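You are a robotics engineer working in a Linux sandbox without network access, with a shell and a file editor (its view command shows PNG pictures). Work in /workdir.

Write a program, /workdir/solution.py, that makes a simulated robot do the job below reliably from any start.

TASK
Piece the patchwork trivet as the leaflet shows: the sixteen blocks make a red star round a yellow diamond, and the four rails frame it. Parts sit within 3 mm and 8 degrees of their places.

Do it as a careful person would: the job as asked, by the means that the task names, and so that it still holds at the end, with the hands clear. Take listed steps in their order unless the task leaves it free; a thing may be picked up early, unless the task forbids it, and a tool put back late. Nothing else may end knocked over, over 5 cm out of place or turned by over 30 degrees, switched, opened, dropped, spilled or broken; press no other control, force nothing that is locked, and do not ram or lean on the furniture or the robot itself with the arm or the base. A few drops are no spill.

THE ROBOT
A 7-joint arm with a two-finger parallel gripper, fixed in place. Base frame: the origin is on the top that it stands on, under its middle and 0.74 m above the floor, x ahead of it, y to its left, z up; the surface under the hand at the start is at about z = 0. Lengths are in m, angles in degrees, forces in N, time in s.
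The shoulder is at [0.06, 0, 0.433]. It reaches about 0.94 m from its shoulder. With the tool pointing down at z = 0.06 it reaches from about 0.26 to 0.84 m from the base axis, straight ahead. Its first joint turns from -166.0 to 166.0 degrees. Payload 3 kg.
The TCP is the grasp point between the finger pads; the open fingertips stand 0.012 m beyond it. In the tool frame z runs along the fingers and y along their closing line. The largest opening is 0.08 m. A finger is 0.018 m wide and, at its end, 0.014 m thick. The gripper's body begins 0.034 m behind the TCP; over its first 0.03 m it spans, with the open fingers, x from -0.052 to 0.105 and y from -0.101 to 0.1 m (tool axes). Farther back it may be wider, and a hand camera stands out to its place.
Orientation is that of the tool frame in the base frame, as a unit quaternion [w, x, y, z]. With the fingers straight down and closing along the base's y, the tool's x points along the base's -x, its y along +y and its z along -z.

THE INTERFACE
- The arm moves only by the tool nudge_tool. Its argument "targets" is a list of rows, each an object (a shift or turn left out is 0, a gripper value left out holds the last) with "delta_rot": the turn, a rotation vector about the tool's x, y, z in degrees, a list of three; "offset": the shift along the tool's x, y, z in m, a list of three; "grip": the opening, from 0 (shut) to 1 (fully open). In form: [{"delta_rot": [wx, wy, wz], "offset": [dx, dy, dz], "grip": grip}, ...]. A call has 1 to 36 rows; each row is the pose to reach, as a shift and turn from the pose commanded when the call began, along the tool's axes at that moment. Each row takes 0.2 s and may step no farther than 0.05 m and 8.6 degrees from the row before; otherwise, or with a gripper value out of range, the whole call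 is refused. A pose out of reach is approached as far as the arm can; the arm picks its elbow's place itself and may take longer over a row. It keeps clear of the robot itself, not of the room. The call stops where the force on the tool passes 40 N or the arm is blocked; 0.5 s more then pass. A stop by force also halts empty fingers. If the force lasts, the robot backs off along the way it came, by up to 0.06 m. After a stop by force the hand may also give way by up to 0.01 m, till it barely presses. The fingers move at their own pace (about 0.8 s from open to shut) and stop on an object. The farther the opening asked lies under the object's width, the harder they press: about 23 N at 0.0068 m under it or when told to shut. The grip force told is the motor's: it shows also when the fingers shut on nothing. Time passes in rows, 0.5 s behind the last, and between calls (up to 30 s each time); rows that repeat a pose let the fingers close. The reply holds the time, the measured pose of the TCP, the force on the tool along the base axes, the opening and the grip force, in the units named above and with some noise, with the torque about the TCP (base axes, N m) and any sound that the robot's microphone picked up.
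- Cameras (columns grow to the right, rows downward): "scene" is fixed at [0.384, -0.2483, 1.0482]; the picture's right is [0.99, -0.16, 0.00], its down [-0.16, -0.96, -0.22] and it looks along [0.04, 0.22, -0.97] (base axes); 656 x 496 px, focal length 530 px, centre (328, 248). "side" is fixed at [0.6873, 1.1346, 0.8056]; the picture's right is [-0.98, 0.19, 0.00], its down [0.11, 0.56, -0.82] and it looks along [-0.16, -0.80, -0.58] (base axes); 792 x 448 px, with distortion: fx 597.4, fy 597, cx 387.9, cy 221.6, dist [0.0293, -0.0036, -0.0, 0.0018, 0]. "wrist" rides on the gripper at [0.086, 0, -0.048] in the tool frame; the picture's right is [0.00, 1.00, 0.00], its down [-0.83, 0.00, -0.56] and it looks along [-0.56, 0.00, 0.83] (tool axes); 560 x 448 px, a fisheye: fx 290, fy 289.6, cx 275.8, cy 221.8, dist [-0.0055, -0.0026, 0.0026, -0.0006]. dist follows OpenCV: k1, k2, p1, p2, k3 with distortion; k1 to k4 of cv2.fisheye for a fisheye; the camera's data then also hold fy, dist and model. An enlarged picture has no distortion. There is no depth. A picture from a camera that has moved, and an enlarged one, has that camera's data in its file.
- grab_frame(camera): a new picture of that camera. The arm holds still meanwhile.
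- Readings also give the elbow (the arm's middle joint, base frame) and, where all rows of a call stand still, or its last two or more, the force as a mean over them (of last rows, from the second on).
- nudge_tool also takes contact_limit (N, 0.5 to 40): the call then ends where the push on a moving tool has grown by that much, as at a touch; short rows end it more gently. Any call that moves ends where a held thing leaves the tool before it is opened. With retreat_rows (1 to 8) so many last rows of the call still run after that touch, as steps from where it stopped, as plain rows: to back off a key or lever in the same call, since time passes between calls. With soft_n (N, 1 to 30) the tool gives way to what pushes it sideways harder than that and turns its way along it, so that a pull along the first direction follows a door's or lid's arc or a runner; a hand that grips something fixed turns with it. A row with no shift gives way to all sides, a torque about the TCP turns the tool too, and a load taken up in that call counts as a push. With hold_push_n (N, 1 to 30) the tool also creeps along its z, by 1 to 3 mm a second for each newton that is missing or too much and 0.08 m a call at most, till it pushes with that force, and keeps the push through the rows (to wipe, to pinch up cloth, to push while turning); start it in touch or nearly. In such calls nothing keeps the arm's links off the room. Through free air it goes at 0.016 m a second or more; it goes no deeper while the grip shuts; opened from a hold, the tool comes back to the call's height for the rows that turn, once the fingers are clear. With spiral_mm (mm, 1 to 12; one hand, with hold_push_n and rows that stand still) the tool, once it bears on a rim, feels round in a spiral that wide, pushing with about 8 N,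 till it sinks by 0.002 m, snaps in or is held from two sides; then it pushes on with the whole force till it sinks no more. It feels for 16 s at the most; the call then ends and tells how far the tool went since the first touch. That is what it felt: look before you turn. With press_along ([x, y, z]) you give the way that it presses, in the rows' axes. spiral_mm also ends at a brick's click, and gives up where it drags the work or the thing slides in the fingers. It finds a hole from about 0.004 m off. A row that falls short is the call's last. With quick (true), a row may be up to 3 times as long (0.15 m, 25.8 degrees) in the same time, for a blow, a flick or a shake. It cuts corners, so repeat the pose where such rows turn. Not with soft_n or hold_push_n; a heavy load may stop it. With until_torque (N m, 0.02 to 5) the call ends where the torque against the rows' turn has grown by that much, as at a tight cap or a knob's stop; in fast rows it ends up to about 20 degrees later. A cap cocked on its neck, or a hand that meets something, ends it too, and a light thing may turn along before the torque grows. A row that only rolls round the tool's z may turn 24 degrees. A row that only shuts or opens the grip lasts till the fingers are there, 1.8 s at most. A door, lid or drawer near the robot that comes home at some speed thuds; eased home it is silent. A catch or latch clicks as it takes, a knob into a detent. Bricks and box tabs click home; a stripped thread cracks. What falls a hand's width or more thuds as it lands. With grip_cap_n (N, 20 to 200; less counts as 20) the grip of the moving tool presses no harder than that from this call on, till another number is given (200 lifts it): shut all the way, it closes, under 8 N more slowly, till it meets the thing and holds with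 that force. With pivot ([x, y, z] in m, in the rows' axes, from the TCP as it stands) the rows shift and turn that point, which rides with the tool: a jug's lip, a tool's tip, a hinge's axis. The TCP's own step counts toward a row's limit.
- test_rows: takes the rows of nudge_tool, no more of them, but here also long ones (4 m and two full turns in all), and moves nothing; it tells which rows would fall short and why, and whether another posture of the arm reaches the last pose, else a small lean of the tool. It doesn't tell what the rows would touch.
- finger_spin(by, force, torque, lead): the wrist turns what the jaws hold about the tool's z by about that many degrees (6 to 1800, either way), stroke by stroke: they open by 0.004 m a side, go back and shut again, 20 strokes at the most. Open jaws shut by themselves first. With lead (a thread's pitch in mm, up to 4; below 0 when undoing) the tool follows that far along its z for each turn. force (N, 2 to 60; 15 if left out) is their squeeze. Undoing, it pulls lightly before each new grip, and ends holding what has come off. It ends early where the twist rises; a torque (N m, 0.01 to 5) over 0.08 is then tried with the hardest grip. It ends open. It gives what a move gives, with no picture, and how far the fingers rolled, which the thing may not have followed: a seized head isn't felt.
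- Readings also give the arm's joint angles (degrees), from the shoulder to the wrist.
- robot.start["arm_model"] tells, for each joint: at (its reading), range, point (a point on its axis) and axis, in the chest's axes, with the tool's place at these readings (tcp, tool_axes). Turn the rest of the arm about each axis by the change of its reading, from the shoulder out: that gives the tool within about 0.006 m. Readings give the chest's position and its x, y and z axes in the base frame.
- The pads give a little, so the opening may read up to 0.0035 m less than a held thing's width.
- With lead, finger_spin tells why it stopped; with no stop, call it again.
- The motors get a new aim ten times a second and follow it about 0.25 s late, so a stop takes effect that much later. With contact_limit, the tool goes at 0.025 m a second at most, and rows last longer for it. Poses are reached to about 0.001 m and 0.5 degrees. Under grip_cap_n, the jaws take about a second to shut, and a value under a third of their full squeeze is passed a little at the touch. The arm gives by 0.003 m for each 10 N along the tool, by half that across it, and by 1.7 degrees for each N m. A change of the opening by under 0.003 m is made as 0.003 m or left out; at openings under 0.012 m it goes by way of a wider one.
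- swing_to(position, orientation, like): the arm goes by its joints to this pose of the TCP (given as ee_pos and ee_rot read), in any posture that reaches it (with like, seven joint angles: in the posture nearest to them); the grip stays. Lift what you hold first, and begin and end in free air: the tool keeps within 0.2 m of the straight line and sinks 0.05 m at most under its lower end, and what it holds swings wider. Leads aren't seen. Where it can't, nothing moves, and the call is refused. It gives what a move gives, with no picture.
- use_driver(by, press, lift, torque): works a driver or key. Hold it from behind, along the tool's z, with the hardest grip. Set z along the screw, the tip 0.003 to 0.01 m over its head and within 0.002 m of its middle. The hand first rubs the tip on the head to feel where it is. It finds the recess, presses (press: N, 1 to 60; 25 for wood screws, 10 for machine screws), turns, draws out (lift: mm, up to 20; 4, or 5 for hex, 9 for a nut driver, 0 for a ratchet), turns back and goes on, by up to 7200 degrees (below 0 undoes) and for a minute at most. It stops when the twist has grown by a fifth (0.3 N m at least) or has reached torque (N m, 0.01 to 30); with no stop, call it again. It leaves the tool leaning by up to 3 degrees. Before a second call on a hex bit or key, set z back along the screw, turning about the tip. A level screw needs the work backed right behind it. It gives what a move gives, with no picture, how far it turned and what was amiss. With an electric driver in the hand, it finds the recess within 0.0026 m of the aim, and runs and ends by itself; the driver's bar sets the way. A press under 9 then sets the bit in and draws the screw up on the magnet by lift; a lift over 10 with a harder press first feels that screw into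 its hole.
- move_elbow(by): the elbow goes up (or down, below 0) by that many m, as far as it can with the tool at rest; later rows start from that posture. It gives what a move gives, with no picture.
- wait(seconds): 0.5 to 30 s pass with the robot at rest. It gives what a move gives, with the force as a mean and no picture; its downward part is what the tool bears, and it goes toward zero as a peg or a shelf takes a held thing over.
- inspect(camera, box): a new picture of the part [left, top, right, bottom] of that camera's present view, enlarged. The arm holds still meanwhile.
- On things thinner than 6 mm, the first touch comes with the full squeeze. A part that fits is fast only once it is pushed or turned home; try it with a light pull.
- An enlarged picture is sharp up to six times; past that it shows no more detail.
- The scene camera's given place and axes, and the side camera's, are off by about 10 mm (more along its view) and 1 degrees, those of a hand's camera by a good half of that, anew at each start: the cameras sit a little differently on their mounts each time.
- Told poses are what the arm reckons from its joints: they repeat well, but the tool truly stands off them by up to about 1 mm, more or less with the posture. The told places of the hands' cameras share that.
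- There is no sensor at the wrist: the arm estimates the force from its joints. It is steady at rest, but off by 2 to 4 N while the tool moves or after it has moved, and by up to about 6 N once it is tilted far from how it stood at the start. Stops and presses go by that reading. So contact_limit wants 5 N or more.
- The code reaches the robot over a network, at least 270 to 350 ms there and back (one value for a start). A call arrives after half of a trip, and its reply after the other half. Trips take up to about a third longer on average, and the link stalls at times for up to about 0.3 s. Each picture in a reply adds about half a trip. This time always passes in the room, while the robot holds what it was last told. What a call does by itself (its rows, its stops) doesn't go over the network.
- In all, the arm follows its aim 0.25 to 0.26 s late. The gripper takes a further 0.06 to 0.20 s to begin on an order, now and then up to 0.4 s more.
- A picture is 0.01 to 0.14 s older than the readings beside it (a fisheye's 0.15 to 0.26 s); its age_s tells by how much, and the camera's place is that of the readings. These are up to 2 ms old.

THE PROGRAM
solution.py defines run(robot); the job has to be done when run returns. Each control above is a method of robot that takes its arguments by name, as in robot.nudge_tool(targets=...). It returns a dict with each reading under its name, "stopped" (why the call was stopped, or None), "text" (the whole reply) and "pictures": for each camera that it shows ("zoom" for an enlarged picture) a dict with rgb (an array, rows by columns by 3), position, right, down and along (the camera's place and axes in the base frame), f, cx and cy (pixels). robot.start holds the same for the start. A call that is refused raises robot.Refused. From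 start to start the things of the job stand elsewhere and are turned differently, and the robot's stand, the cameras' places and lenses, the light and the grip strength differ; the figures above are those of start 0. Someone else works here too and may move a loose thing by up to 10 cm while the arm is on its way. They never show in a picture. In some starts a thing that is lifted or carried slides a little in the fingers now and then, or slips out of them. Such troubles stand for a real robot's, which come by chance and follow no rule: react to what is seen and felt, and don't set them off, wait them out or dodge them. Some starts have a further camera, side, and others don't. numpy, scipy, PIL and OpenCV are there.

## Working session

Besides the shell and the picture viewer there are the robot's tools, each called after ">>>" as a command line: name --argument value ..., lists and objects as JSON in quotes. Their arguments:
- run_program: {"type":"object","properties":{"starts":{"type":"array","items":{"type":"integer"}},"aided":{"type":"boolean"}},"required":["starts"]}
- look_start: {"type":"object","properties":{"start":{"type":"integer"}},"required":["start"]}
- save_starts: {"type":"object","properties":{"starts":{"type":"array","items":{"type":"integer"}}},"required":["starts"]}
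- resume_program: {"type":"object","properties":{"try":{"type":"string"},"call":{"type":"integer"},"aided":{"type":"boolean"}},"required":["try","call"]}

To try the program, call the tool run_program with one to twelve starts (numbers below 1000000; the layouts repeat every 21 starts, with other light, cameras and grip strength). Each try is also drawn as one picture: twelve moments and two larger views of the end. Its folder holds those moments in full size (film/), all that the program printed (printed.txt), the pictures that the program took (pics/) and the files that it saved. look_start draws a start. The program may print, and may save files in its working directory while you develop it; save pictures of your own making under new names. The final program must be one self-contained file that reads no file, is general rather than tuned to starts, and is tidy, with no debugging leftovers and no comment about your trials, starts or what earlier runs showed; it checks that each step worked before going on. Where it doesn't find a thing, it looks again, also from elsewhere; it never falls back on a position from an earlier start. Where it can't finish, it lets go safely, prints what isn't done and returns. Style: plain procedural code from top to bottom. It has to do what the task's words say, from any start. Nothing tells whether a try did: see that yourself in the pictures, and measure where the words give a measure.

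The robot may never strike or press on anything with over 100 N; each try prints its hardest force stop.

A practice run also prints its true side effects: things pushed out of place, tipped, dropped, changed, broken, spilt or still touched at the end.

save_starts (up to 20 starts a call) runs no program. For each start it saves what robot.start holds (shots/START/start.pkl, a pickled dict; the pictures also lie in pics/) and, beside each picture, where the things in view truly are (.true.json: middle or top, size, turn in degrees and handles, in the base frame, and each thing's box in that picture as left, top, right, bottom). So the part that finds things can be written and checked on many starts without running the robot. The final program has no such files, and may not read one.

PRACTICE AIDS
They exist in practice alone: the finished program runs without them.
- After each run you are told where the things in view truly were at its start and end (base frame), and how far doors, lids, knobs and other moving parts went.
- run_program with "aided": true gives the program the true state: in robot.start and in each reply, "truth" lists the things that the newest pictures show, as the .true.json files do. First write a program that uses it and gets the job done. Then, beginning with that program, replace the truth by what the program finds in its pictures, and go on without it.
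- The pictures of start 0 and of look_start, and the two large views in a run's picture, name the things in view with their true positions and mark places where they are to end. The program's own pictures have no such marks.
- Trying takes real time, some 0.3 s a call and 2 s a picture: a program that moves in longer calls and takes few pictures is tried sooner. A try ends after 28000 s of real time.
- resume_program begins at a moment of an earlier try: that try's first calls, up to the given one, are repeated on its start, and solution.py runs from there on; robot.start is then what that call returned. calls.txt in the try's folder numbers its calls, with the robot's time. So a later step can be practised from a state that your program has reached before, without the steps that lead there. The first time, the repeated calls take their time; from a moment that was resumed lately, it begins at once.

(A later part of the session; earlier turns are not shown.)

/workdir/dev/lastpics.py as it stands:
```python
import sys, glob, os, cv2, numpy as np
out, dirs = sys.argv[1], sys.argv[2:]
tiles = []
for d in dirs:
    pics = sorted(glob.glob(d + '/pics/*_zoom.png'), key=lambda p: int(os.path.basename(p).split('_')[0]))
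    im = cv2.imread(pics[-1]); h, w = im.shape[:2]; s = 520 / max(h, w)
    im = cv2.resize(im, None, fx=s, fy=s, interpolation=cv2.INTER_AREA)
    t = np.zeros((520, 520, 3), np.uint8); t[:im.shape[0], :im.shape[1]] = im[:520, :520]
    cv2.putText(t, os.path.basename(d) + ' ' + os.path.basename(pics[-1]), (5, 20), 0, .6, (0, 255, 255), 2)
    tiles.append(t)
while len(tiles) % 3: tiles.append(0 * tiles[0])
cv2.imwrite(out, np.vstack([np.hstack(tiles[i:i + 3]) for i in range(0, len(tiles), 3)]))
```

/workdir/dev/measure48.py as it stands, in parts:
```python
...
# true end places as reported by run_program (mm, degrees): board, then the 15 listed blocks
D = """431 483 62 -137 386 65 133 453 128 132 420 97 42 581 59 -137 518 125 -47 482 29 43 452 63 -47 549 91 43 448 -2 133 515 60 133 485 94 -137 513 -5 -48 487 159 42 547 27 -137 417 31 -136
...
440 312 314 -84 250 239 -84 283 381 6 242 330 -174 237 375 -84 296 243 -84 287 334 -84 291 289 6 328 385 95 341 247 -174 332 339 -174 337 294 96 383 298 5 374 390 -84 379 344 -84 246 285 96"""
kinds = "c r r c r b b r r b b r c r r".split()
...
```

>>> run_program --starts '[431,432,433,434,435,436,437,438,439,440]' --aided false

```text
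start 431: the program ran to its end; ended at 1014 s after 603 calls; force stops 0; side effects: none; picture: runs/048_start431/film.png
truly, at the start (base frame, m): trivet backboard middle [0.483, 0.061, 0.013], turned -137.0 degrees; cream quilt block middle [0.822, 0.278, 0.015], turned 135.0 degrees; red and cream quilt block middle [0.68, 0.405, 0.015], turned 85.0 degrees; red and cream quilt block middle [0.745, 0.353, 0.015], turned 109.0 degrees; cream quilt block middle [0.603, 0.217, 0.015], turned -132.0 degrees; red and cream quilt block middle [0.783, 0.182, 0.015], turned -32.0 degrees; blue and yellow quilt block middle [0.321, -0.067, 0.015], turned -42.0 degrees; blue and yellow quilt block middle [0.867, 0.222, 0.015], turned 50.0 degrees; red and cream quilt block middle [0.644, 0.268, 0.015], turned 113.0 degrees; red and cream quilt block middle [0.716, 0.224, 0.015], turned 42.0 degrees; blue and yellow quilt block middle [0.393, -0.098, 0.015], turned 143.0 degrees; blue and yellow quilt block middle [0.268, -0.014, 0.015], turned -42.0 degrees; red and cream quilt block middle [0.709, 0.111, 0.015], turned 136.0 degrees; cream quilt block middle [0.411, -0.171, 0.015], turned -52.0 degrees; red and cream quilt block middle [0.632, 0.148, 0.015], turned 17.0 degrees; red and cream quilt block middle [0.451, 0.454, 0.007], turned 15.0 degrees
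truly, at the end (base frame, m): trivet backboard middle [0.483, 0.062, 0.013], turned -137.0 degrees; cream quilt block middle [0.386, 0.065, 0.018], turned 133.0 degrees; red and cream quilt block middle [0.453, 0.128, 0.018], turned 132.0 degrees; red and cream quilt block middle [0.42, 0.097, 0.018], turned 42.0 degrees; cream quilt block middle [0.581, 0.059, 0.018], turned -137.0 degrees; red and cream quilt block middle [0.518, 0.125, 0.018], turned -47.0 degrees; blue and yellow quilt block middle [0.482, 0.029, 0.018], turned 43.0 degrees; blue and yellow quilt block middle [0.452, 0.063, 0.018], turned -47.0 degrees; red and cream quilt block middle [0.549, 0.091, 0.018], turned 43.0 degrees; red and cream quilt block middle [0.448, -0.002, 0.018], turned 133.0 degrees; blue and yellow quilt block middle [0.515, 0.06, 0.018], turned 133.0 degrees; blue and yellow quilt block middle [0.485, 0.094, 0.018], turned -137.0 degrees; red and cream quilt block middle [0.513, -0.005, 0.018], turned -48.0 degrees; cream quilt block middle [0.487, 0.159, 0.018], turned 42.0 degrees; red and cream quilt block middle [0.547, 0.027, 0.018], turned -137.0 degrees; red and cream quilt block middle [0.417, 0.031, 0.018], turned -136.0 degrees
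The trivet is pieced.

start 432: the program ran to its end; ended at 1042 s after 640 calls; force stops 0; side effects: none; picture: runs/048_start432/film.png
truly, at the start (base frame, m): trivet backboard middle [0.456, 0.006, 0.013], turned 128.0 degrees; cream quilt block middle [0.741, 0.249, 0.015], turned 134.0 degrees; red and cream quilt block middle [0.546, 0.347, 0.011], turned 133.0 degrees; red and cream quilt block middle [0.688, 0.302, 0.015], turned 135.0 degrees; cream quilt block middle [0.567, 0.182, 0.015], turned -132.0 degrees; red and cream quilt block middle [0.752, 0.13, 0.015], turned -142.0 degrees; blue and yellow quilt block middle [0.27, -0.095, 0.015], turned -45.0 degrees; blue and yellow quilt block middle [0.828, 0.193, 0.015], turned -73.0 degrees; red and cream quilt block middle [0.628, 0.242, 0.015], turned 46.0 degrees; red and cream quilt block middle [0.681, 0.189, 0.015], turned 42.0 degrees; blue and yellow quilt block middle [0.32, -0.151, 0.015], turned 42.0 degrees; blue and yellow quilt block middle [0.23, -0.029, 0.015], turned -152.0 degrees; red and cream quilt block middle [0.674, 0.076, 0.015], turned 136.0 degrees; cream quilt block middle [0.381, -0.183, 0.015], turned 57.0 degrees; red and cream quilt block middle [0.621, 0.129, 0.015], turned -137.0 degrees; red and cream quilt block middle [0.444, 0.401, 0.007], turned 148.0 degrees
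truly, at the end (base frame, m): trivet backboard middle [0.391, 0.06, 0.013], turned 128.0 degrees; cream quilt block middle [0.294, 0.071, 0.018], turned -50.0 degrees; red and cream quilt block middle [0.431, 0.12, 0.018], turned -53.0 degrees; red and cream quilt block middle [0.33, 0.1, 0.018], turned 38.0 degrees; cream quilt block middle [0.489, 0.048, 0.018], turned -141.0 degrees; red and cream quilt block middle [0.366, 0.128, 0.018], turned 127.0 degrees; blue and yellow quilt block middle [0.395, 0.092, 0.018], turned -142.0 degrees; blue and yellow quilt block middle [0.359, 0.063, 0.018], turned -52.0 degrees; red and cream quilt block middle [0.46, 0.085, 0.018], turned 38.0 degrees; red and cream quilt block middle [0.351, -0.001, 0.018], turned 128.0 degrees; blue and yellow quilt block middle [0.388, 0.028, 0.018], turned 38.0 degrees; blue and yellow quilt block middle [0.423, 0.056, 0.018], turned 128.0 degrees; red and cream quilt block middle [0.416, -0.008, 0.018], turned -51.0 degrees; cream quilt block middle [0.403, 0.157, 0.018], turned 38.0 degrees; red and cream quilt block middle [0.451, 0.02, 0.018], turned -142.0 degrees; red and cream quilt block middle [0.323, 0.035, 0.018], turned -142.0 degrees
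Trouble with a cream part: it slipped out of the fingers
The trivet is pieced.

start 433: the program ran to its end; ended at 1004 s after 608 calls; force stops 0; side effects: none; picture: runs/048_start433/film.png
truly, at the start (base frame, m): trivet backboard middle [0.496, 0.012, 0.013], turned -128.0 degrees; cream quilt block middle [0.764, 0.272, 0.015], turned 89.0 degrees; red and cream quilt block middle [0.411, 0.368, 0.007], turned 51.0 degrees; red and cream quilt block middle [0.72, 0.328, 0.015], turned 137.0 degrees; cream quilt block middle [0.577, 0.191, 0.015], turned 163.0 degrees; red and cream quilt block middle [0.755, 0.156, 0.015], turned 159.0 degrees; blue and yellow quilt block middle [0.296, -0.063, 0.015], turned -40.0 degrees; blue and yellow quilt block middle [0.829, 0.225, 0.015], turned 134.0 degrees; red and cream quilt block middle [0.656, 0.301, 0.015], turned 52.0 degrees; red and cream quilt block middle [0.716, 0.215, 0.015], turned 44.0 degrees; blue and yellow quilt block middle [0.351, -0.114, 0.015], turned 47.0 degrees; blue and yellow quilt block middle [0.242, -0.011, 0.015], turned -41.0 degrees; red and cream quilt block middle [0.712, 0.102, 0.015], turned 137.0 degrees; cream quilt block middle [0.405, -0.166, 0.015], turned 137.0 degrees; red and cream quilt block middle [0.622, 0.131, 0.015], turned 128.0 degrees; red and cream quilt block middle [0.55, 0.421, 0.007], turned 132.0 degrees
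truly, at the end (base frame, m): trivet backboard middle [0.484, 0.044, 0.013], turned -127.0 degrees; cream quilt block middle [0.388, 0.031, 0.018], turned 142.0 degrees; red and cream quilt block middle [0.507, 0.113, 0.018], turned -36.0 degrees; red and cream quilt block middle [0.415, 0.067, 0.018], turned 52.0 degrees; cream quilt block middle [0.58, 0.057, 0.018], turned -127.0 degrees; red and cream quilt block middle [0.525, -0.016, 0.018], turned -37.0 degrees; blue and yellow quilt block middle [0.48, 0.076, 0.018], turned -126.0 degrees; blue and yellow quilt block middle [0.452, 0.039, 0.018], turned -37.0 degrees; red and cream quilt block middle [0.424, 0.003, 0.018], turned -128.0 degrees; red and cream quilt block middle [0.544, 0.085, 0.018], turned 53.0 degrees; blue and yellow quilt block middle [0.516, 0.048, 0.018], turned 143.0 degrees; blue and yellow quilt block middle [0.488, 0.012, 0.018], turned 53.0 degrees; red and cream quilt block middle [0.461, -0.025, 0.018], turned 143.0 degrees; cream quilt block middle [0.498, -0.053, 0.018], turned 142.0 degrees; red and cream quilt block middle [0.553, 0.02, 0.018], turned -127.0 degrees; red and cream quilt block middle [0.442, 0.104, 0.018], turned 143.0 degrees
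The trivet is pieced.

start 434: the program ran to its end; ended at 1111 s after 669 calls; force stops 0; side effects: none; picture: runs/048_start434/film.png
truly, at the start (base frame, m): trivet backboard middle [0.403, -0.021, 0.013], turned -135.0 degrees; cream quilt block middle [0.705, 0.214, 0.015], turned 134.0 degrees; red and cream quilt block middle [0.299, 0.32, 0.007], turned -32.0 degrees; red and cream quilt block middle [0.652, 0.267, 0.015], turned 135.0 degrees; cream quilt block middle [0.532, 0.147, 0.015], turned -132.0 degrees; red and cream quilt block middle [0.722, 0.068, 0.015], turned 116.0 degrees; blue and yellow quilt block middle [0.229, -0.129, 0.015], turned -42.0 degrees; blue and yellow quilt block middle [0.746, 0.169, 0.015], turned -51.0 degrees; red and cream quilt block middle [0.592, 0.207, 0.015], turned 46.0 degrees; red and cream quilt block middle [0.645, 0.154, 0.015], turned 42.0 degrees; blue and yellow quilt block middle [0.282, -0.182, 0.015], turned 45.0 degrees; blue and yellow quilt block middle [0.197, -0.067, 0.015], turned 61.0 degrees; red and cream quilt block middle [0.607, 0.002, 0.015], turned 134.0 degrees; cream quilt block middle [0.46, -0.178, 0.007], turned -137.0 degrees; red and cream quilt block middle [0.585, 0.094, 0.015], turned -137.0 degrees; red and cream quilt block middle [0.469, 0.182, 0.015], turned -23.0 degrees
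truly, at the end (base frame, m): trivet backboard middle [0.403, -0.021, 0.013], turned -135.0 degrees; cream quilt block middle [0.306, -0.022, 0.018], turned 135.0 degrees; red and cream quilt block middle [0.371, 0.044, 0.018], turned 135.0 degrees; red and cream quilt block middle [0.339, 0.012, 0.018], turned 46.0 degrees; cream quilt block middle [0.404, -0.118, 0.018], turned 136.0 degrees; red and cream quilt block middle [0.339, -0.055, 0.018], turned -135.0 degrees; blue and yellow quilt block middle [0.404, 0.011, 0.018], turned -134.0 degrees; blue and yellow quilt block middle [0.371, -0.021, 0.018], turned -44.0 degrees; red and cream quilt block middle [0.371, -0.086, 0.018], turned 136.0 degrees; red and cream quilt block middle [0.436, 0.044, 0.018], turned -45.0 degrees; blue and yellow quilt block middle [0.436, -0.021, 0.018], turned 136.0 degrees; blue and yellow quilt block middle [0.404, -0.054, 0.018], turned 45.0 degrees; red and cream quilt block middle [0.469, -0.053, 0.018], turned -135.0 degrees; cream quilt block middle [0.501, -0.021, 0.018], turned -45.0 degrees; red and cream quilt block middle [0.469, 0.011, 0.018], turned 45.0 degrees; red and cream quilt block middle [0.437, -0.086, 0.018], turned -45.0 degrees
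Trouble with a red part: it slipped out of the fingers
Trouble with a red part: it slipped out of the fingers
Trouble with a red part: it slipped out of the fingers
The trivet is pieced.

start 435: the program ran to its end; ended at 986 s after 587 calls; force stops 0; side effects: none; picture: runs/048_start435/film.png
truly, at the start (base frame, m): trivet backboard middle [0.438, 0.014, 0.013], turned -135.0 degrees; cream quilt block middle [0.741, 0.249, 0.015], turned 134.0 degrees; red and cream quilt block middle [0.562, 0.416, 0.007], turned 5.0 degrees; red and cream quilt block middle [0.688, 0.302, 0.015], turned 135.0 degrees; cream quilt block middle [0.567, 0.182, 0.015], turned -132.0 degrees; red and cream quilt block middle [0.734, 0.136, 0.015], turned -44.0 degrees; blue and yellow quilt block middle [0.283, -0.089, 0.015], turned -46.0 degrees; blue and yellow quilt block middle [0.794, 0.196, 0.015], turned 133.0 degrees; red and cream quilt block middle [0.628, 0.242, 0.015], turned 46.0 degrees; red and cream quilt block middle [0.681, 0.189, 0.015], turned 42.0 degrees; blue and yellow quilt block middle [0.333, -0.145, 0.015], turned 41.0 degrees; blue and yellow quilt block middle [0.234, -0.033, 0.015], turned -46.0 degrees; red and cream quilt block middle [0.644, 0.029, 0.014], turned 119.0 degrees; cream quilt block middle [0.405, -0.205, 0.015], turned 64.0 degrees; red and cream quilt block middle [0.578, 0.095, 0.014], turned 30.0 degrees; red and cream quilt block middle [0.448, 0.243, 0.012], turned 152.0 degrees
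truly, at the end (base frame, m): trivet backboard middle [0.438, 0.014, 0.013], turned -135.0 degrees; cream quilt block middle [0.341, 0.014, 0.018], turned 135.0 degrees; red and cream quilt block middle [0.373, 0.047, 0.018], turned 45.0 degrees; red and cream quilt block middle [0.405, 0.079, 0.018], turned 135.0 degrees; cream quilt block middle [0.536, 0.015, 0.018], turned -135.0 degrees; red and cream quilt block middle [0.373, -0.019, 0.018], turned -136.0 degrees; blue and yellow quilt block middle [0.405, 0.015, 0.018], turned -44.0 degrees; blue and yellow quilt block middle [0.438, 0.047, 0.018], turned -136.0 degrees; red and cream quilt block middle [0.503, 0.047, 0.018], turned 45.0 degrees; red and cream quilt block middle [0.471, 0.08, 0.018], turned -45.0 degrees; blue and yellow quilt block middle [0.471, 0.013, 0.018], turned 134.0 degrees; blue and yellow quilt block middle [0.438, -0.018, 0.018], turned 45.0 degrees; red and cream quilt block middle [0.406, -0.051, 0.018], turned 136.0 degrees; cream quilt block middle [0.438, -0.083, 0.018], turned 45.0 degrees; red and cream quilt block middle [0.503, -0.019, 0.018], turned -135.0 degrees; red and cream quilt block middle [0.47, -0.051, 0.018], turned -45.0 degrees
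The trivet is pieced.

start 436: the program ran to its end; ended at 1172 s after 670 calls; force stops 0; side effects: none; picture: runs/048_start436/film.png
truly, at the start (base frame, m): trivet backboard middle [0.454, 0.035, 0.013], turned -43.0 degrees; cream quilt block middle [0.776, 0.284, 0.015], turned 134.0 degrees; red and cream quilt block middle [0.42, 0.423, 0.007], turned -129.0 degrees; red and cream quilt block middle [0.723, 0.337, 0.015], turned 135.0 degrees; cream quilt block middle [0.53, 0.181, 0.007], turned 36.0 degrees; red and cream quilt block middle [0.769, 0.171, 0.015], turned -44.0 degrees; blue and yellow quilt block middle [0.319, -0.067, 0.015], turned -42.0 degrees; blue and yellow quilt block middle [0.812, 0.226, 0.015], turned -158.0 degrees; red and cream quilt block middle [0.663, 0.277, 0.015], turned 46.0 degrees; red and cream quilt block middle [0.716, 0.224, 0.015], turned 42.0 degrees; blue and yellow quilt block middle [0.372, -0.12, 0.015], turned 45.0 degrees; blue and yellow quilt block middle [0.266, -0.014, 0.015], turned -43.0 degrees; red and cream quilt block middle [0.651, 0.073, 0.012], turned 165.0 degrees; cream quilt block middle [0.43, -0.195, 0.015], turned 141.0 degrees; red and cream quilt block middle [0.716, 0.117, 0.015], turned 166.0 degrees; red and cream quilt block middle [0.638, 0.452, 0.007], turned -59.0 degrees
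truly, at the end (base frame, m): trivet backboard middle [0.454, 0.035, 0.013], turned -43.0 degrees; cream quilt block middle [0.356, 0.033, 0.018], turned -134.0 degrees; red and cream quilt block middle [0.485, 0.101, 0.018], turned -44.0 degrees; red and cream quilt block middle [0.42, 0.099, 0.018], turned 136.0 degrees; cream quilt block middle [0.552, 0.038, 0.018], turned 136.0 degrees; red and cream quilt block middle [0.39, 0.001, 0.018], turned -133.0 degrees; blue and yellow quilt block middle [0.486, 0.036, 0.018], turned 136.0 degrees; blue and yellow quilt block middle [0.422, 0.035, 0.018], turned -43.0 degrees; red and cream quilt block middle [0.518, 0.069, 0.018], turned 46.0 degrees; red and cream quilt block middle [0.423, -0.03, 0.018], turned 136.0 degrees; blue and yellow quilt block middle [0.455, 0.003, 0.018], turned 47.0 degrees; blue and yellow quilt block middle [0.453, 0.068, 0.018], turned -133.0 degrees; red and cream quilt block middle [0.52, 0.004, 0.018], turned -133.0 degrees; cream quilt block middle [0.451, 0.133, 0.018], turned 136.0 degrees; red and cream quilt block middle [0.489, -0.029, 0.018], turned -43.0 degrees; red and cream quilt block middle [0.388, 0.066, 0.018], turned 47.0 degrees
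Trouble with a red part: it slipped out of the fingers
Trouble with a red part: it slipped out of the fingers
Trouble with a cream part: it slipped out of the fingers
The trivet is pieced.

start 437: the program ran to its end; ended at 973 s after 609 calls; force stops 0; side effects: none; picture: runs/048_start437/film.png
truly, at the start (base frame, m): trivet backboard middle [0.475, 0.027, 0.013], turned -131.0 degrees; cream quilt block middle [0.742, 0.267, 0.015], turned 123.0 degrees; red and cream quilt block middle [0.543, 0.267, 0.015], turned -139.0 degrees; red and cream quilt block middle [0.692, 0.309, 0.015], turned -133.0 degrees; cream quilt block middle [0.584, 0.195, 0.015], turned -134.0 degrees; red and cream quilt block middle [0.748, 0.143, 0.015], turned -46.0 degrees; blue and yellow quilt block middle [0.311, -0.055, 0.015], turned -41.0 degrees; blue and yellow quilt block middle [0.813, 0.23, 0.015], turned -110.0 degrees; red and cream quilt block middle [0.646, 0.253, 0.015], turned 43.0 degrees; red and cream quilt block middle [0.697, 0.198, 0.015], turned 40.0 degrees; blue and yellow quilt block middle [0.365, -0.107, 0.015], turned 46.0 degrees; blue and yellow quilt block middle [0.257, -0.003, 0.015], turned -42.0 degrees; red and cream quilt block middle [0.686, 0.085, 0.015], turned 134.0 degrees; cream quilt block middle [0.419, -0.16, 0.015], turned 136.0 degrees; red and cream quilt block middle [0.635, 0.14, 0.015], turned -139.0 degrees; red and cream quilt block middle [0.559, 0.511, 0.007], turned 111.0 degrees
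truly, at the end (base frame, m): trivet backboard middle [0.478, 0.04, 0.013], turned -130.0 degrees; cream quilt block middle [0.38, 0.032, 0.018], turned 140.0 degrees; red and cream quilt block middle [0.54, 0.078, 0.018], turned 50.0 degrees; red and cream quilt block middle [0.439, 0.102, 0.018], turned 140.0 degrees; cream quilt block middle [0.486, -0.056, 0.018], turned -131.0 degrees; red and cream quilt block middle [0.415, 0.002, 0.018], turned -131.0 degrees; blue and yellow quilt block middle [0.48, 0.009, 0.018], turned 50.0 degrees; blue and yellow quilt block middle [0.445, 0.038, 0.018], turned -40.0 degrees; red and cream quilt block middle [0.505, 0.108, 0.018], turned -41.0 degrees; red and cream quilt block middle [0.451, -0.027, 0.018], turned 140.0 degrees; blue and yellow quilt block middle [0.51, 0.043, 0.018], turned 140.0 degrees; blue and yellow quilt block middle [0.475, 0.073, 0.018], turned -130.0 degrees; red and cream quilt block middle [0.516, -0.022, 0.018], turned -39.0 degrees; cream quilt block middle [0.574, 0.049, 0.018], turned -130.0 degrees; red and cream quilt block middle [0.546, 0.014, 0.018], turned -130.0 degrees; red and cream quilt block middle [0.409, 0.067, 0.018], turned 51.0 degrees
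The trivet is pieced.

start 438: the program ran to its end; ended at 993 s after 601 calls; force stops 0; side effects: none; picture: runs/048_start438/film.png
truly, at the start (base frame, m): trivet backboard middle [0.438, 0.014, 0.013], turned -135.0 degrees; cream quilt block middle [0.743, 0.239, 0.015], turned -15.0 degrees; red and cream quilt block middle [0.409, 0.277, 0.007], turned 50.0 degrees; red and cream quilt block middle [0.688, 0.302, 0.015], turned 135.0 degrees; cream quilt block middle [0.559, 0.165, 0.015], turned -51.0 degrees; red and cream quilt block middle [0.774, 0.111, 0.013], turned -38.0 degrees; blue and yellow quilt block middle [0.268, -0.105, 0.015], turned -40.0 degrees; blue and yellow quilt block middle [0.825, 0.171, 0.015], turned -4.0 degrees; red and cream quilt block middle [0.628, 0.242, 0.015], turned 46.0 degrees; red and cream quilt block middle [0.677, 0.153, 0.015], turned -44.0 degrees; blue and yellow quilt block middle [0.322, -0.157, 0.015], turned 47.0 degrees; blue and yellow quilt block middle [0.213, -0.054, 0.015], turned -41.0 degrees; red and cream quilt block middle [0.639, 0.031, 0.014], turned -139.0 degrees; cream quilt block middle [0.377, -0.208, 0.015], turned 137.0 degrees; red and cream quilt block middle [0.595, 0.097, 0.015], turned 128.0 degrees; red and cream quilt block middle [0.6, 0.408, 0.011], turned -94.0 degrees
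truly, at the end (base frame, m): trivet backboard middle [0.438, 0.013, 0.013], turned -135.0 degrees; cream quilt block middle [0.34, 0.013, 0.018], turned 135.0 degrees; red and cream quilt block middle [0.503, 0.045, 0.018], turned 46.0 degrees; red and cream quilt block middle [0.373, -0.02, 0.018], turned -135.0 degrees; cream quilt block middle [0.536, 0.013, 0.018], turned 45.0 degrees; red and cream quilt block middle [0.373, 0.046, 0.018], turned 45.0 degrees; blue and yellow quilt block middle [0.438, 0.046, 0.018], turned -136.0 degrees; blue and yellow quilt block middle [0.406, 0.013, 0.018], turned -45.0 degrees; red and cream quilt block middle [0.471, 0.079, 0.018], turned -45.0 degrees; red and cream quilt block middle [0.406, -0.052, 0.018], turned 135.0 degrees; blue and yellow quilt block middle [0.471, 0.013, 0.018], turned 135.0 degrees; blue and yellow quilt block middle [0.438, -0.019, 0.018], turned 44.0 degrees; red and cream quilt block middle [0.471, -0.052, 0.018], turned -45.0 degrees; cream quilt block middle [0.438, 0.111, 0.018], turned 135.0 degrees; red and cream quilt block middle [0.503, -0.02, 0.018], turned -135.0 degrees; red and cream quilt block middle [0.405, 0.078, 0.018], turned 135.0 degrees
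The trivet is pieced.

start 439: the program ran to its end; ended at 1052 s after 631 calls; force stops 0; side effects: none; picture: runs/048_start439/film.png
truly, at the start (base frame, m): trivet backboard middle [0.394, -0.056, 0.013], turned 41.0 degrees; cream quilt block middle [0.67, 0.178, 0.015], turned 134.0 degrees; red and cream quilt block middle [0.512, 0.403, 0.007], turned 4.0 degrees; red and cream quilt block middle [0.632, 0.247, 0.015], turned -108.0 degrees; cream quilt block middle [0.497, 0.111, 0.015], turned -132.0 degrees; red and cream quilt block middle [0.686, 0.059, 0.015], turned -121.0 degrees; blue and yellow quilt block middle [0.217, -0.189, 0.015], turned -128.0 degrees; blue and yellow quilt block middle [0.723, 0.125, 0.015], turned 133.0 degrees; red and cream quilt block middle [0.582, 0.192, 0.015], turned 173.0 degrees; red and cream quilt block middle [0.609, 0.09, 0.015], turned 48.0 degrees; blue and yellow quilt block middle [0.265, -0.226, 0.015], turned 45.0 degrees; blue and yellow quilt block middle [0.189, -0.11, 0.015], turned -35.0 degrees; red and cream quilt block middle [0.603, 0.005, 0.015], turned 136.0 degrees; cream quilt block middle [0.318, -0.279, 0.015], turned 135.0 degrees; red and cream quilt block middle [0.55, 0.058, 0.015], turned -137.0 degrees; red and cream quilt block middle [0.409, 0.352, 0.007], turned 32.0 degrees
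truly, at the end (base frame, m): trivet backboard middle [0.398, -0.042, 0.013], turned 42.0 degrees; cream quilt block middle [0.301, -0.037, 0.018], turned -48.0 degrees; red and cream quilt block middle [0.369, 0.025, 0.018], turned 132.0 degrees; red and cream quilt block middle [0.335, -0.006, 0.018], turned 42.0 degrees; cream quilt block middle [0.496, -0.048, 0.018], turned -138.0 degrees; red and cream quilt block middle [0.434, 0.021, 0.018], turned -48.0 degrees; blue and yellow quilt block middle [0.365, -0.04, 0.018], turned -47.0 degrees; blue and yellow quilt block middle [0.4, -0.01, 0.018], turned -137.0 degrees; red and cream quilt block middle [0.361, -0.105, 0.018], turned 132.0 degrees; red and cream quilt block middle [0.465, -0.014, 0.018], turned 41.0 degrees; blue and yellow quilt block middle [0.431, -0.044, 0.018], turned 131.0 degrees; blue and yellow quilt block middle [0.396, -0.075, 0.018], turned 41.0 degrees; red and cream quilt block middle [0.426, -0.109, 0.018], turned -49.0 degrees; cream quilt block middle [0.392, -0.14, 0.018], turned 131.0 degrees; red and cream quilt block middle [0.461, -0.079, 0.018], turned -139.0 degrees; red and cream quilt block middle [0.33, -0.071, 0.018], turned -138.0 degrees
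The trivet is pieced.

start 440: the program ran to its end; ended at 1059 s after 602 calls; force stops 0; side effects: none; picture: runs/048_start440/film.png
truly, at the start (base frame, m): trivet backboard middle [0.312, 0.314, 0.013], turned -84.0 degrees; cream quilt block middle [0.347, 0.7, 0.015], turned 179.0 degrees; red and cream quilt block middle [0.091, 0.637, 0.007], turned 97.0 degrees; red and cream quilt block middle [0.272, 0.7, 0.015], turned -180.0 degrees; cream quilt block middle [0.272, 0.53, 0.015], turned -87.0 degrees; red and cream quilt block middle [0.45, 0.604, 0.015], turned -73.0 degrees; blue and yellow quilt block middle [0.245, 0.125, 0.015], turned 3.0 degrees; blue and yellow quilt block middle [0.445, 0.703, 0.015], turned 73.0 degrees; red and cream quilt block middle [0.272, 0.615, 0.015], turned 91.0 degrees; red and cream quilt block middle [0.347, 0.615, 0.015], turned 87.0 degrees; blue and yellow quilt block middle [0.321, 0.147, 0.015], turned 99.0 degrees; blue and yellow quilt block middle [0.17, 0.125, 0.015], turned 2.0 degrees; red and cream quilt block middle [0.413, 0.539, 0.015], turned -178.0 degrees; cream quilt block middle [0.395, 0.125, 0.015], turned 180.0 degrees; red and cream quilt block middle [0.341, 0.514, 0.015], turned 139.0 degrees; red and cream quilt block middle [0.178, 0.72, 0.015], turned 69.0 degrees
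truly, at the end (base frame, m): trivet backboard middle [0.312, 0.314, 0.013], turned -84.0 degrees; cream quilt block middle [0.25, 0.239, 0.018], turned -84.0 degrees; red and cream quilt block middle [0.283, 0.381, 0.018], turned 6.0 degrees; red and cream quilt block middle [0.242, 0.33, 0.018], turned -174.0 degrees; cream quilt block middle [0.237, 0.375, 0.018], turned -84.0 degrees; red and cream quilt block middle [0.296, 0.243, 0.018], turned -84.0 degrees; blue and yellow quilt block middle [0.287, 0.334, 0.018], turned -84.0 degrees; blue and yellow quilt block middle [0.291, 0.289, 0.018], turned 6.0 degrees; red and cream quilt block middle [0.328, 0.385, 0.018], turned 95.0 degrees; red and cream quilt block middle [0.341, 0.247, 0.018], turned -174.0 degrees; blue and yellow quilt block middle [0.332, 0.339, 0.018], turned -174.0 degrees; blue and yellow quilt block middle [0.337, 0.294, 0.018], turned 96.0 degrees; red and cream quilt block middle [0.383, 0.298, 0.018], turned 5.0 degrees; cream quilt block middle [0.374, 0.39, 0.018], turned -84.0 degrees; red and cream quilt block middle [0.379, 0.344, 0.018], turned -84.0 degrees; red and cream quilt block middle [0.246, 0.285, 0.018], turned 96.0 degrees
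Trouble with a rail part: it slipped out of the fingers
The trivet is pieced.
```

```bash
cd /workdir && python dev/lastpics.py tmp/f1.png runs/048_start4{31,32,33,34,35,36,37,38,39,40} && python - <<'E'
import re
t=open('dev/measure.py').read()
D='''431 483 62 -137 386 65 133 453 128 132 420 97 42 581 59 -137 518 125 -47 482 29 43 452 63 -47 549 91 43 448 -2 133 515 60 133 485 94 -137 513 -5 -48 487 159 42 547 27 -137 417 31 -136
432 391 60 128 294 71 -50 431 120 -53 330 100 38 489 48 -141 366 128 127 395 92 -142 359 63 -52 460 85 38 351 -1 128 388 28 38 423 56 128 416 -8 -51 403 157 38 451 20 -142 323 35 -142
433 484 44 -127 388 31 142 507 113 -36 415 67 52 580 57 -127 525 -16 -37 480 76 -126 452 39 -37 424 3 -128 544 85 53 516 48 143 488 12 53 461 -25 143 498 -53 142 553 20 -127 442 104 143
434 403 -21 -135 306 -22 135 371 44 135 339 12 46 404 -118 136 339 -55 -135 404 11 -134 371 -21 -44 371 -86 136 436 44 -45 436 -21 136 404 -54 45 469 -53 -135 501 -21 -45 469 11 45 437 -86 -45
435 438 14 -135 341 14 135 373 47 45 405 79 135 536 15 -135 373 -19 -136 405 15 -44 438 47 -136 503 47 45 471 80 -45 471 13 134 438 -18 45 406 -51 136 438 -83 45 503 -19 -135 470 -51 -45
436 454 35 -43 356 33 -134 485 101 -44 420 99 136 552 38 136 390 1 -133 486 36 136 422 35 -43 518 69 46 423 -30 136 455 3 47 453 68 -133 520 4 -133 451 133 136 489 -29 -43 388 66 47
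437 478 40 -130 380 32 140 540 78 50 439 102 140 486 -56 -131 415 2 -131 480 9 50 445 38 -40 505 108 -41 451 -27 140 510 43 140 475 73 -130 516 -22 -39 574 49 -130 546 14 -130 409 67 51
438 438 13 -135 340 13 135 503 45 46 373 -20 -135 536 13 45 373 46 45 438 46 -136 406 13 -45 471 79 -45 406 -52 135 471 13 135 438 -19 44 471 -52 -45 438 111 135 503 -20 -135 405 78 135
439 398 -42 42 301 -37 -48 369 25 132 335 -6 42 496 -48 -138 434 21 -48 365 -40 -47 400 -10 -137 361 -105 132 465 -14 41 431 -44 131 396 -75 41 426 -109 -49 392 -140 131 461 -79 -139 330 -71 -138
440 312 314 -84 250 239 -84 283 381 6 242 330 -174 237 375 -84 296 243 -84 287 334 -84 291 289 6 328 385 95 341 247 -174 332 339 -174 337 294 96 383 298 5 374 390 -84 379 344 -84 246 285 96'''
open('dev/measure48.py','w').write(re.sub(r'D = """.*?"""','D = """'+D+'"""',t,flags=re.S))
E
python dev/measure48.py; grep -c slipped runs/04[68]_*/printed.txt; cmp solution.py dev/solution_046.py && cmp solution.py runs/048_start440/solution.py && echo "final build in place"; ls runs/048_start432/film
```

```text
431 worst 1.5 mm 1 deg kinds ok True distinct True same turn rule [True, True]
432 worst 1.2 mm 2 deg kinds ok True distinct True same turn rule [True, True]
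433 worst 0.9 mm 1 deg kinds ok True distinct True same turn rule [True, True]
434 worst 1.8 mm 1 deg kinds ok True distinct True same turn rule [True, True]
435 worst 1.1 mm 1 deg kinds ok True distinct True same turn rule [True, True]
436 worst 1.5 mm 1 deg kinds ok True distinct True same turn rule [True, True]
437 worst 1.6 mm 1 deg kinds ok True distinct True same turn rule [True, True]
438 worst 1.1 mm 1 deg kinds ok True distinct True same turn rule [True, True]
439 worst 1.3 mm 1 deg kinds ok True distinct True same turn rule [True, True]
440 worst 1.3 mm 1 deg kinds ok True distinct True same turn rule [True, True]
runs/046_start420/printed.txt:3
runs/046_start421/printed.txt:4
runs/046_start422/printed.txt:0
runs/046_start423/printed.txt:0
runs/046_start424/printed.txt:0
runs/046_start425/printed.txt:1
runs/046_start426/printed.txt:1
runs/046_start427/printed.txt:0
runs/046_start428/printed.txt:2
runs/046_start429/printed.txt:0
runs/046_start430/printed.txt:0
runs/048_start431/printed.txt:0
runs/048_start432/printed.txt:1
runs/048_start433/printed.txt:0
runs/048_start434/printed.txt:3
runs/048_start435/printed.txt:0
runs/048_start436/printed.txt:3
runs/048_start437/printed.txt:0
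runs/048_start438/printed.txt:0
runs/048_start439/printed.txt:0
runs/048_start440/printed.txt:1
final build in place
00_0s.png
01_28s.png
02_68s.png
03_121s.png
04_169s.png
05_237s.png
06_366s.png
07_503s.png
08_654s.png
09_769s.png
10_900s.png
11_1042s.png
```

View /workdir/tmp/f1.png

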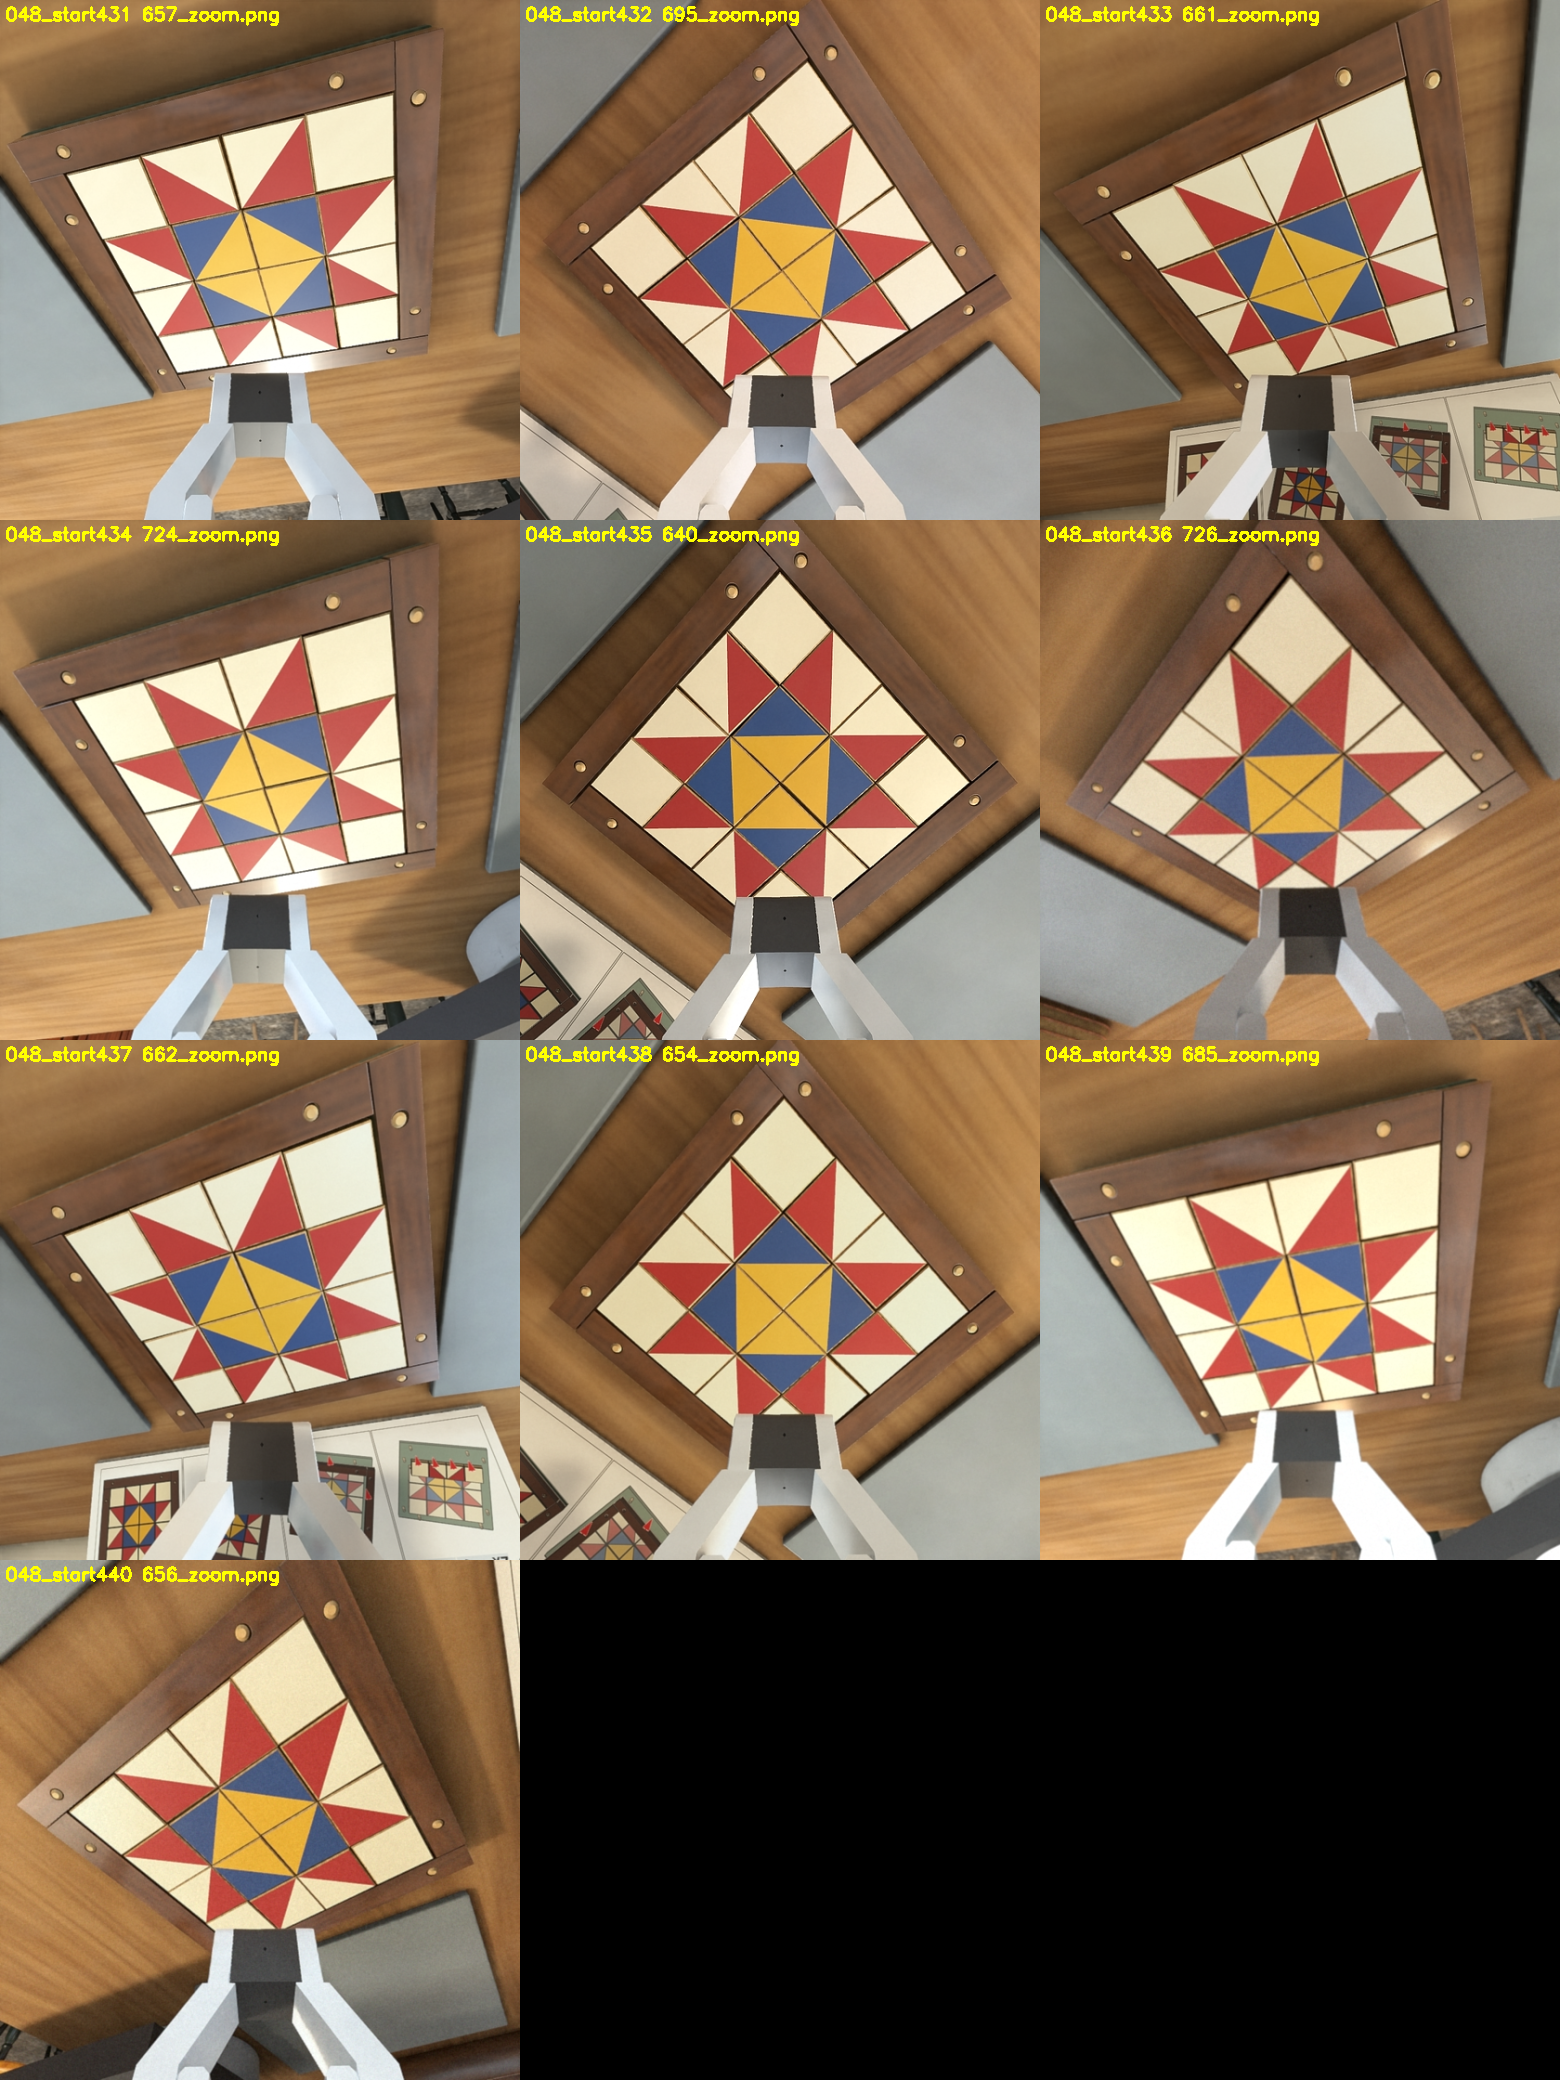

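View /workdir/runs/048_start432/film.png

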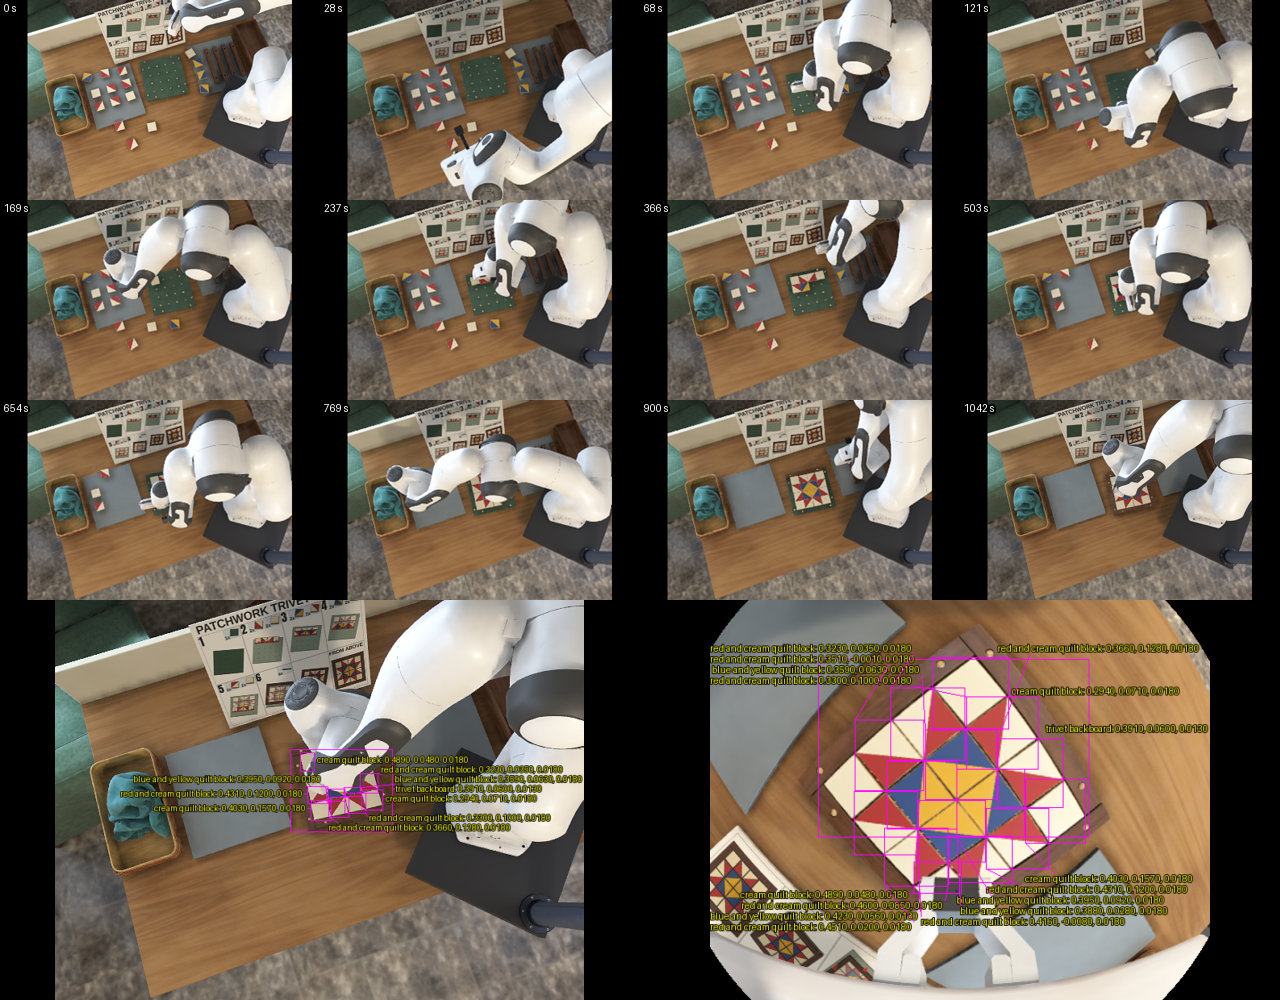

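```bash
cd /workdir && awk '$2<75' runs/048_start432/calls.txt | tail -32 | tr '\n' ';'; echo; python - <<'E'
import cv2, numpy as np
d='runs/048_start432/film/'
cv2.imwrite('tmp/m.png',np.hstack([cv2.imread(d+n)[60:280,200:480] for n in ('01_28s.png','02_68s.png','04_169s.png','10_900s.png')]).repeat(2,0).repeat(2,1)[:, :])
E
grep -nE "#|\"\"\"" solution.py | grep -iE "start [0-9]|trial|run [0-9]|earlier run|debug|TODO|layout" ; grep -nE "open\(|pickle|truth|say\(|imwrite" solution.py; cat src/b_cam.py src/c_board.py | grep -nE "#|\"\"\"" | cut -c1-170 | head -60
```

```text
24 24.5 s swing_to;25 24.9 s grab_frame;26 26.4 s swing_to;27 26.7 s grab_frame;28 28.2 s swing_to;29 28.5 s grab_frame;30 30.0 s swing_to;31 30.3 s grab_frame;32 35.1 s swing_to;33 37.2 s swing_to;34 37.5 s inspect;35 40.7 s swing_to;36 41.0 s inspect;37 44.0 s swing_to;38 44.3 s inspect;39 48.3 s swing_to;40 48.6 s inspect;41 51.8 s swing_to;42 52.1 s inspect;43 55.7 s swing_to;44 56.0 s inspect;45 58.2 s nudge_tool;46 59.9 s swing_to;47 60.2 s grab_frame;48 62.6 s swing_to;49 62.9 s inspect;50 65.3 s swing_to;51 65.6 s inspect;52 67.8 s swing_to;53 68.2 s grab_frame;54 70.4 s nudge_tool;55 73.5 s nudge_tool;
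1:# ---------------------------------------------------------------- pictures
15:    """Where the camera truly was: its told pose, corrected by the measured mounting."""
41:    """Which points have one of the boxes between them and the eye."""
55:    """The part of a picture that shows the room: not the hand, nor the lens's dark rim."""
79:    """The picture laid flat on the xy plane of T (columns along x, rows along y), and where it is valid."""
97:    """How far channel a exceeds channel b, whatever the brightness."""
103:    """The picture, weighted so that paint stands out against bare wood."""
115:# ---------------------------------------------------------------- fitting a model's edges to a picture
118:    """Points along a straight edge, each with its direction and the way into the plain side."""
125:    """Points round a hole on the x axis, in the same form."""
136:    """Walk from the plain side across each edge and find the first clear change of colour."""
163:    """Refine pose T so that the model's edges meet the picture's.
167:    """
193:# ---------------------------------------------------------------- the board
196:    """Every part's kind and place on the board, in the leaflet's order (the board's +y is its top)."""
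223:    """Points of a peg's outline as seen from the eye, all in the board's frame."""
259:    """What the board should now look like from above: green, red and blue, and a rim that is not green."""
276:    """Rough pose of the board within half of near, and how well it matches (1 is perfect)."""
297:    """The camera's mounting for which all views agree on one level board at the known height."""
```

View /workdir/tmp/m.png

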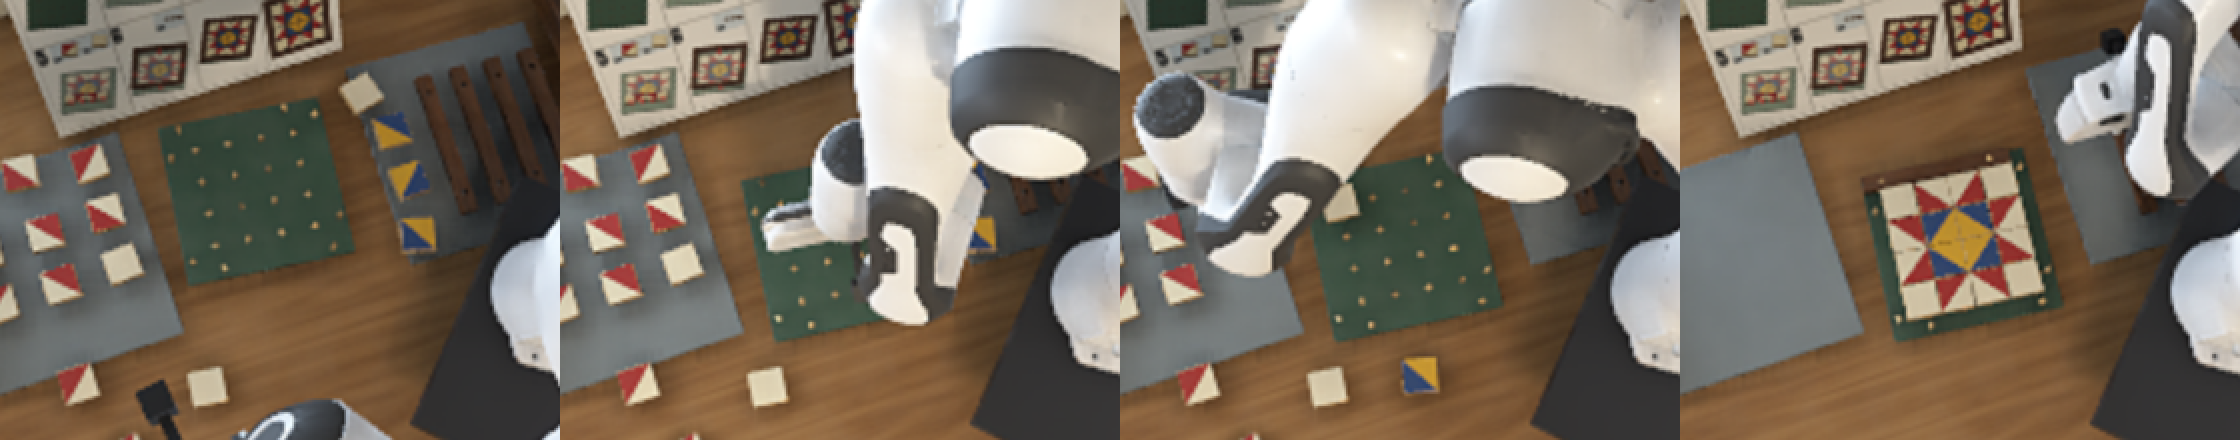

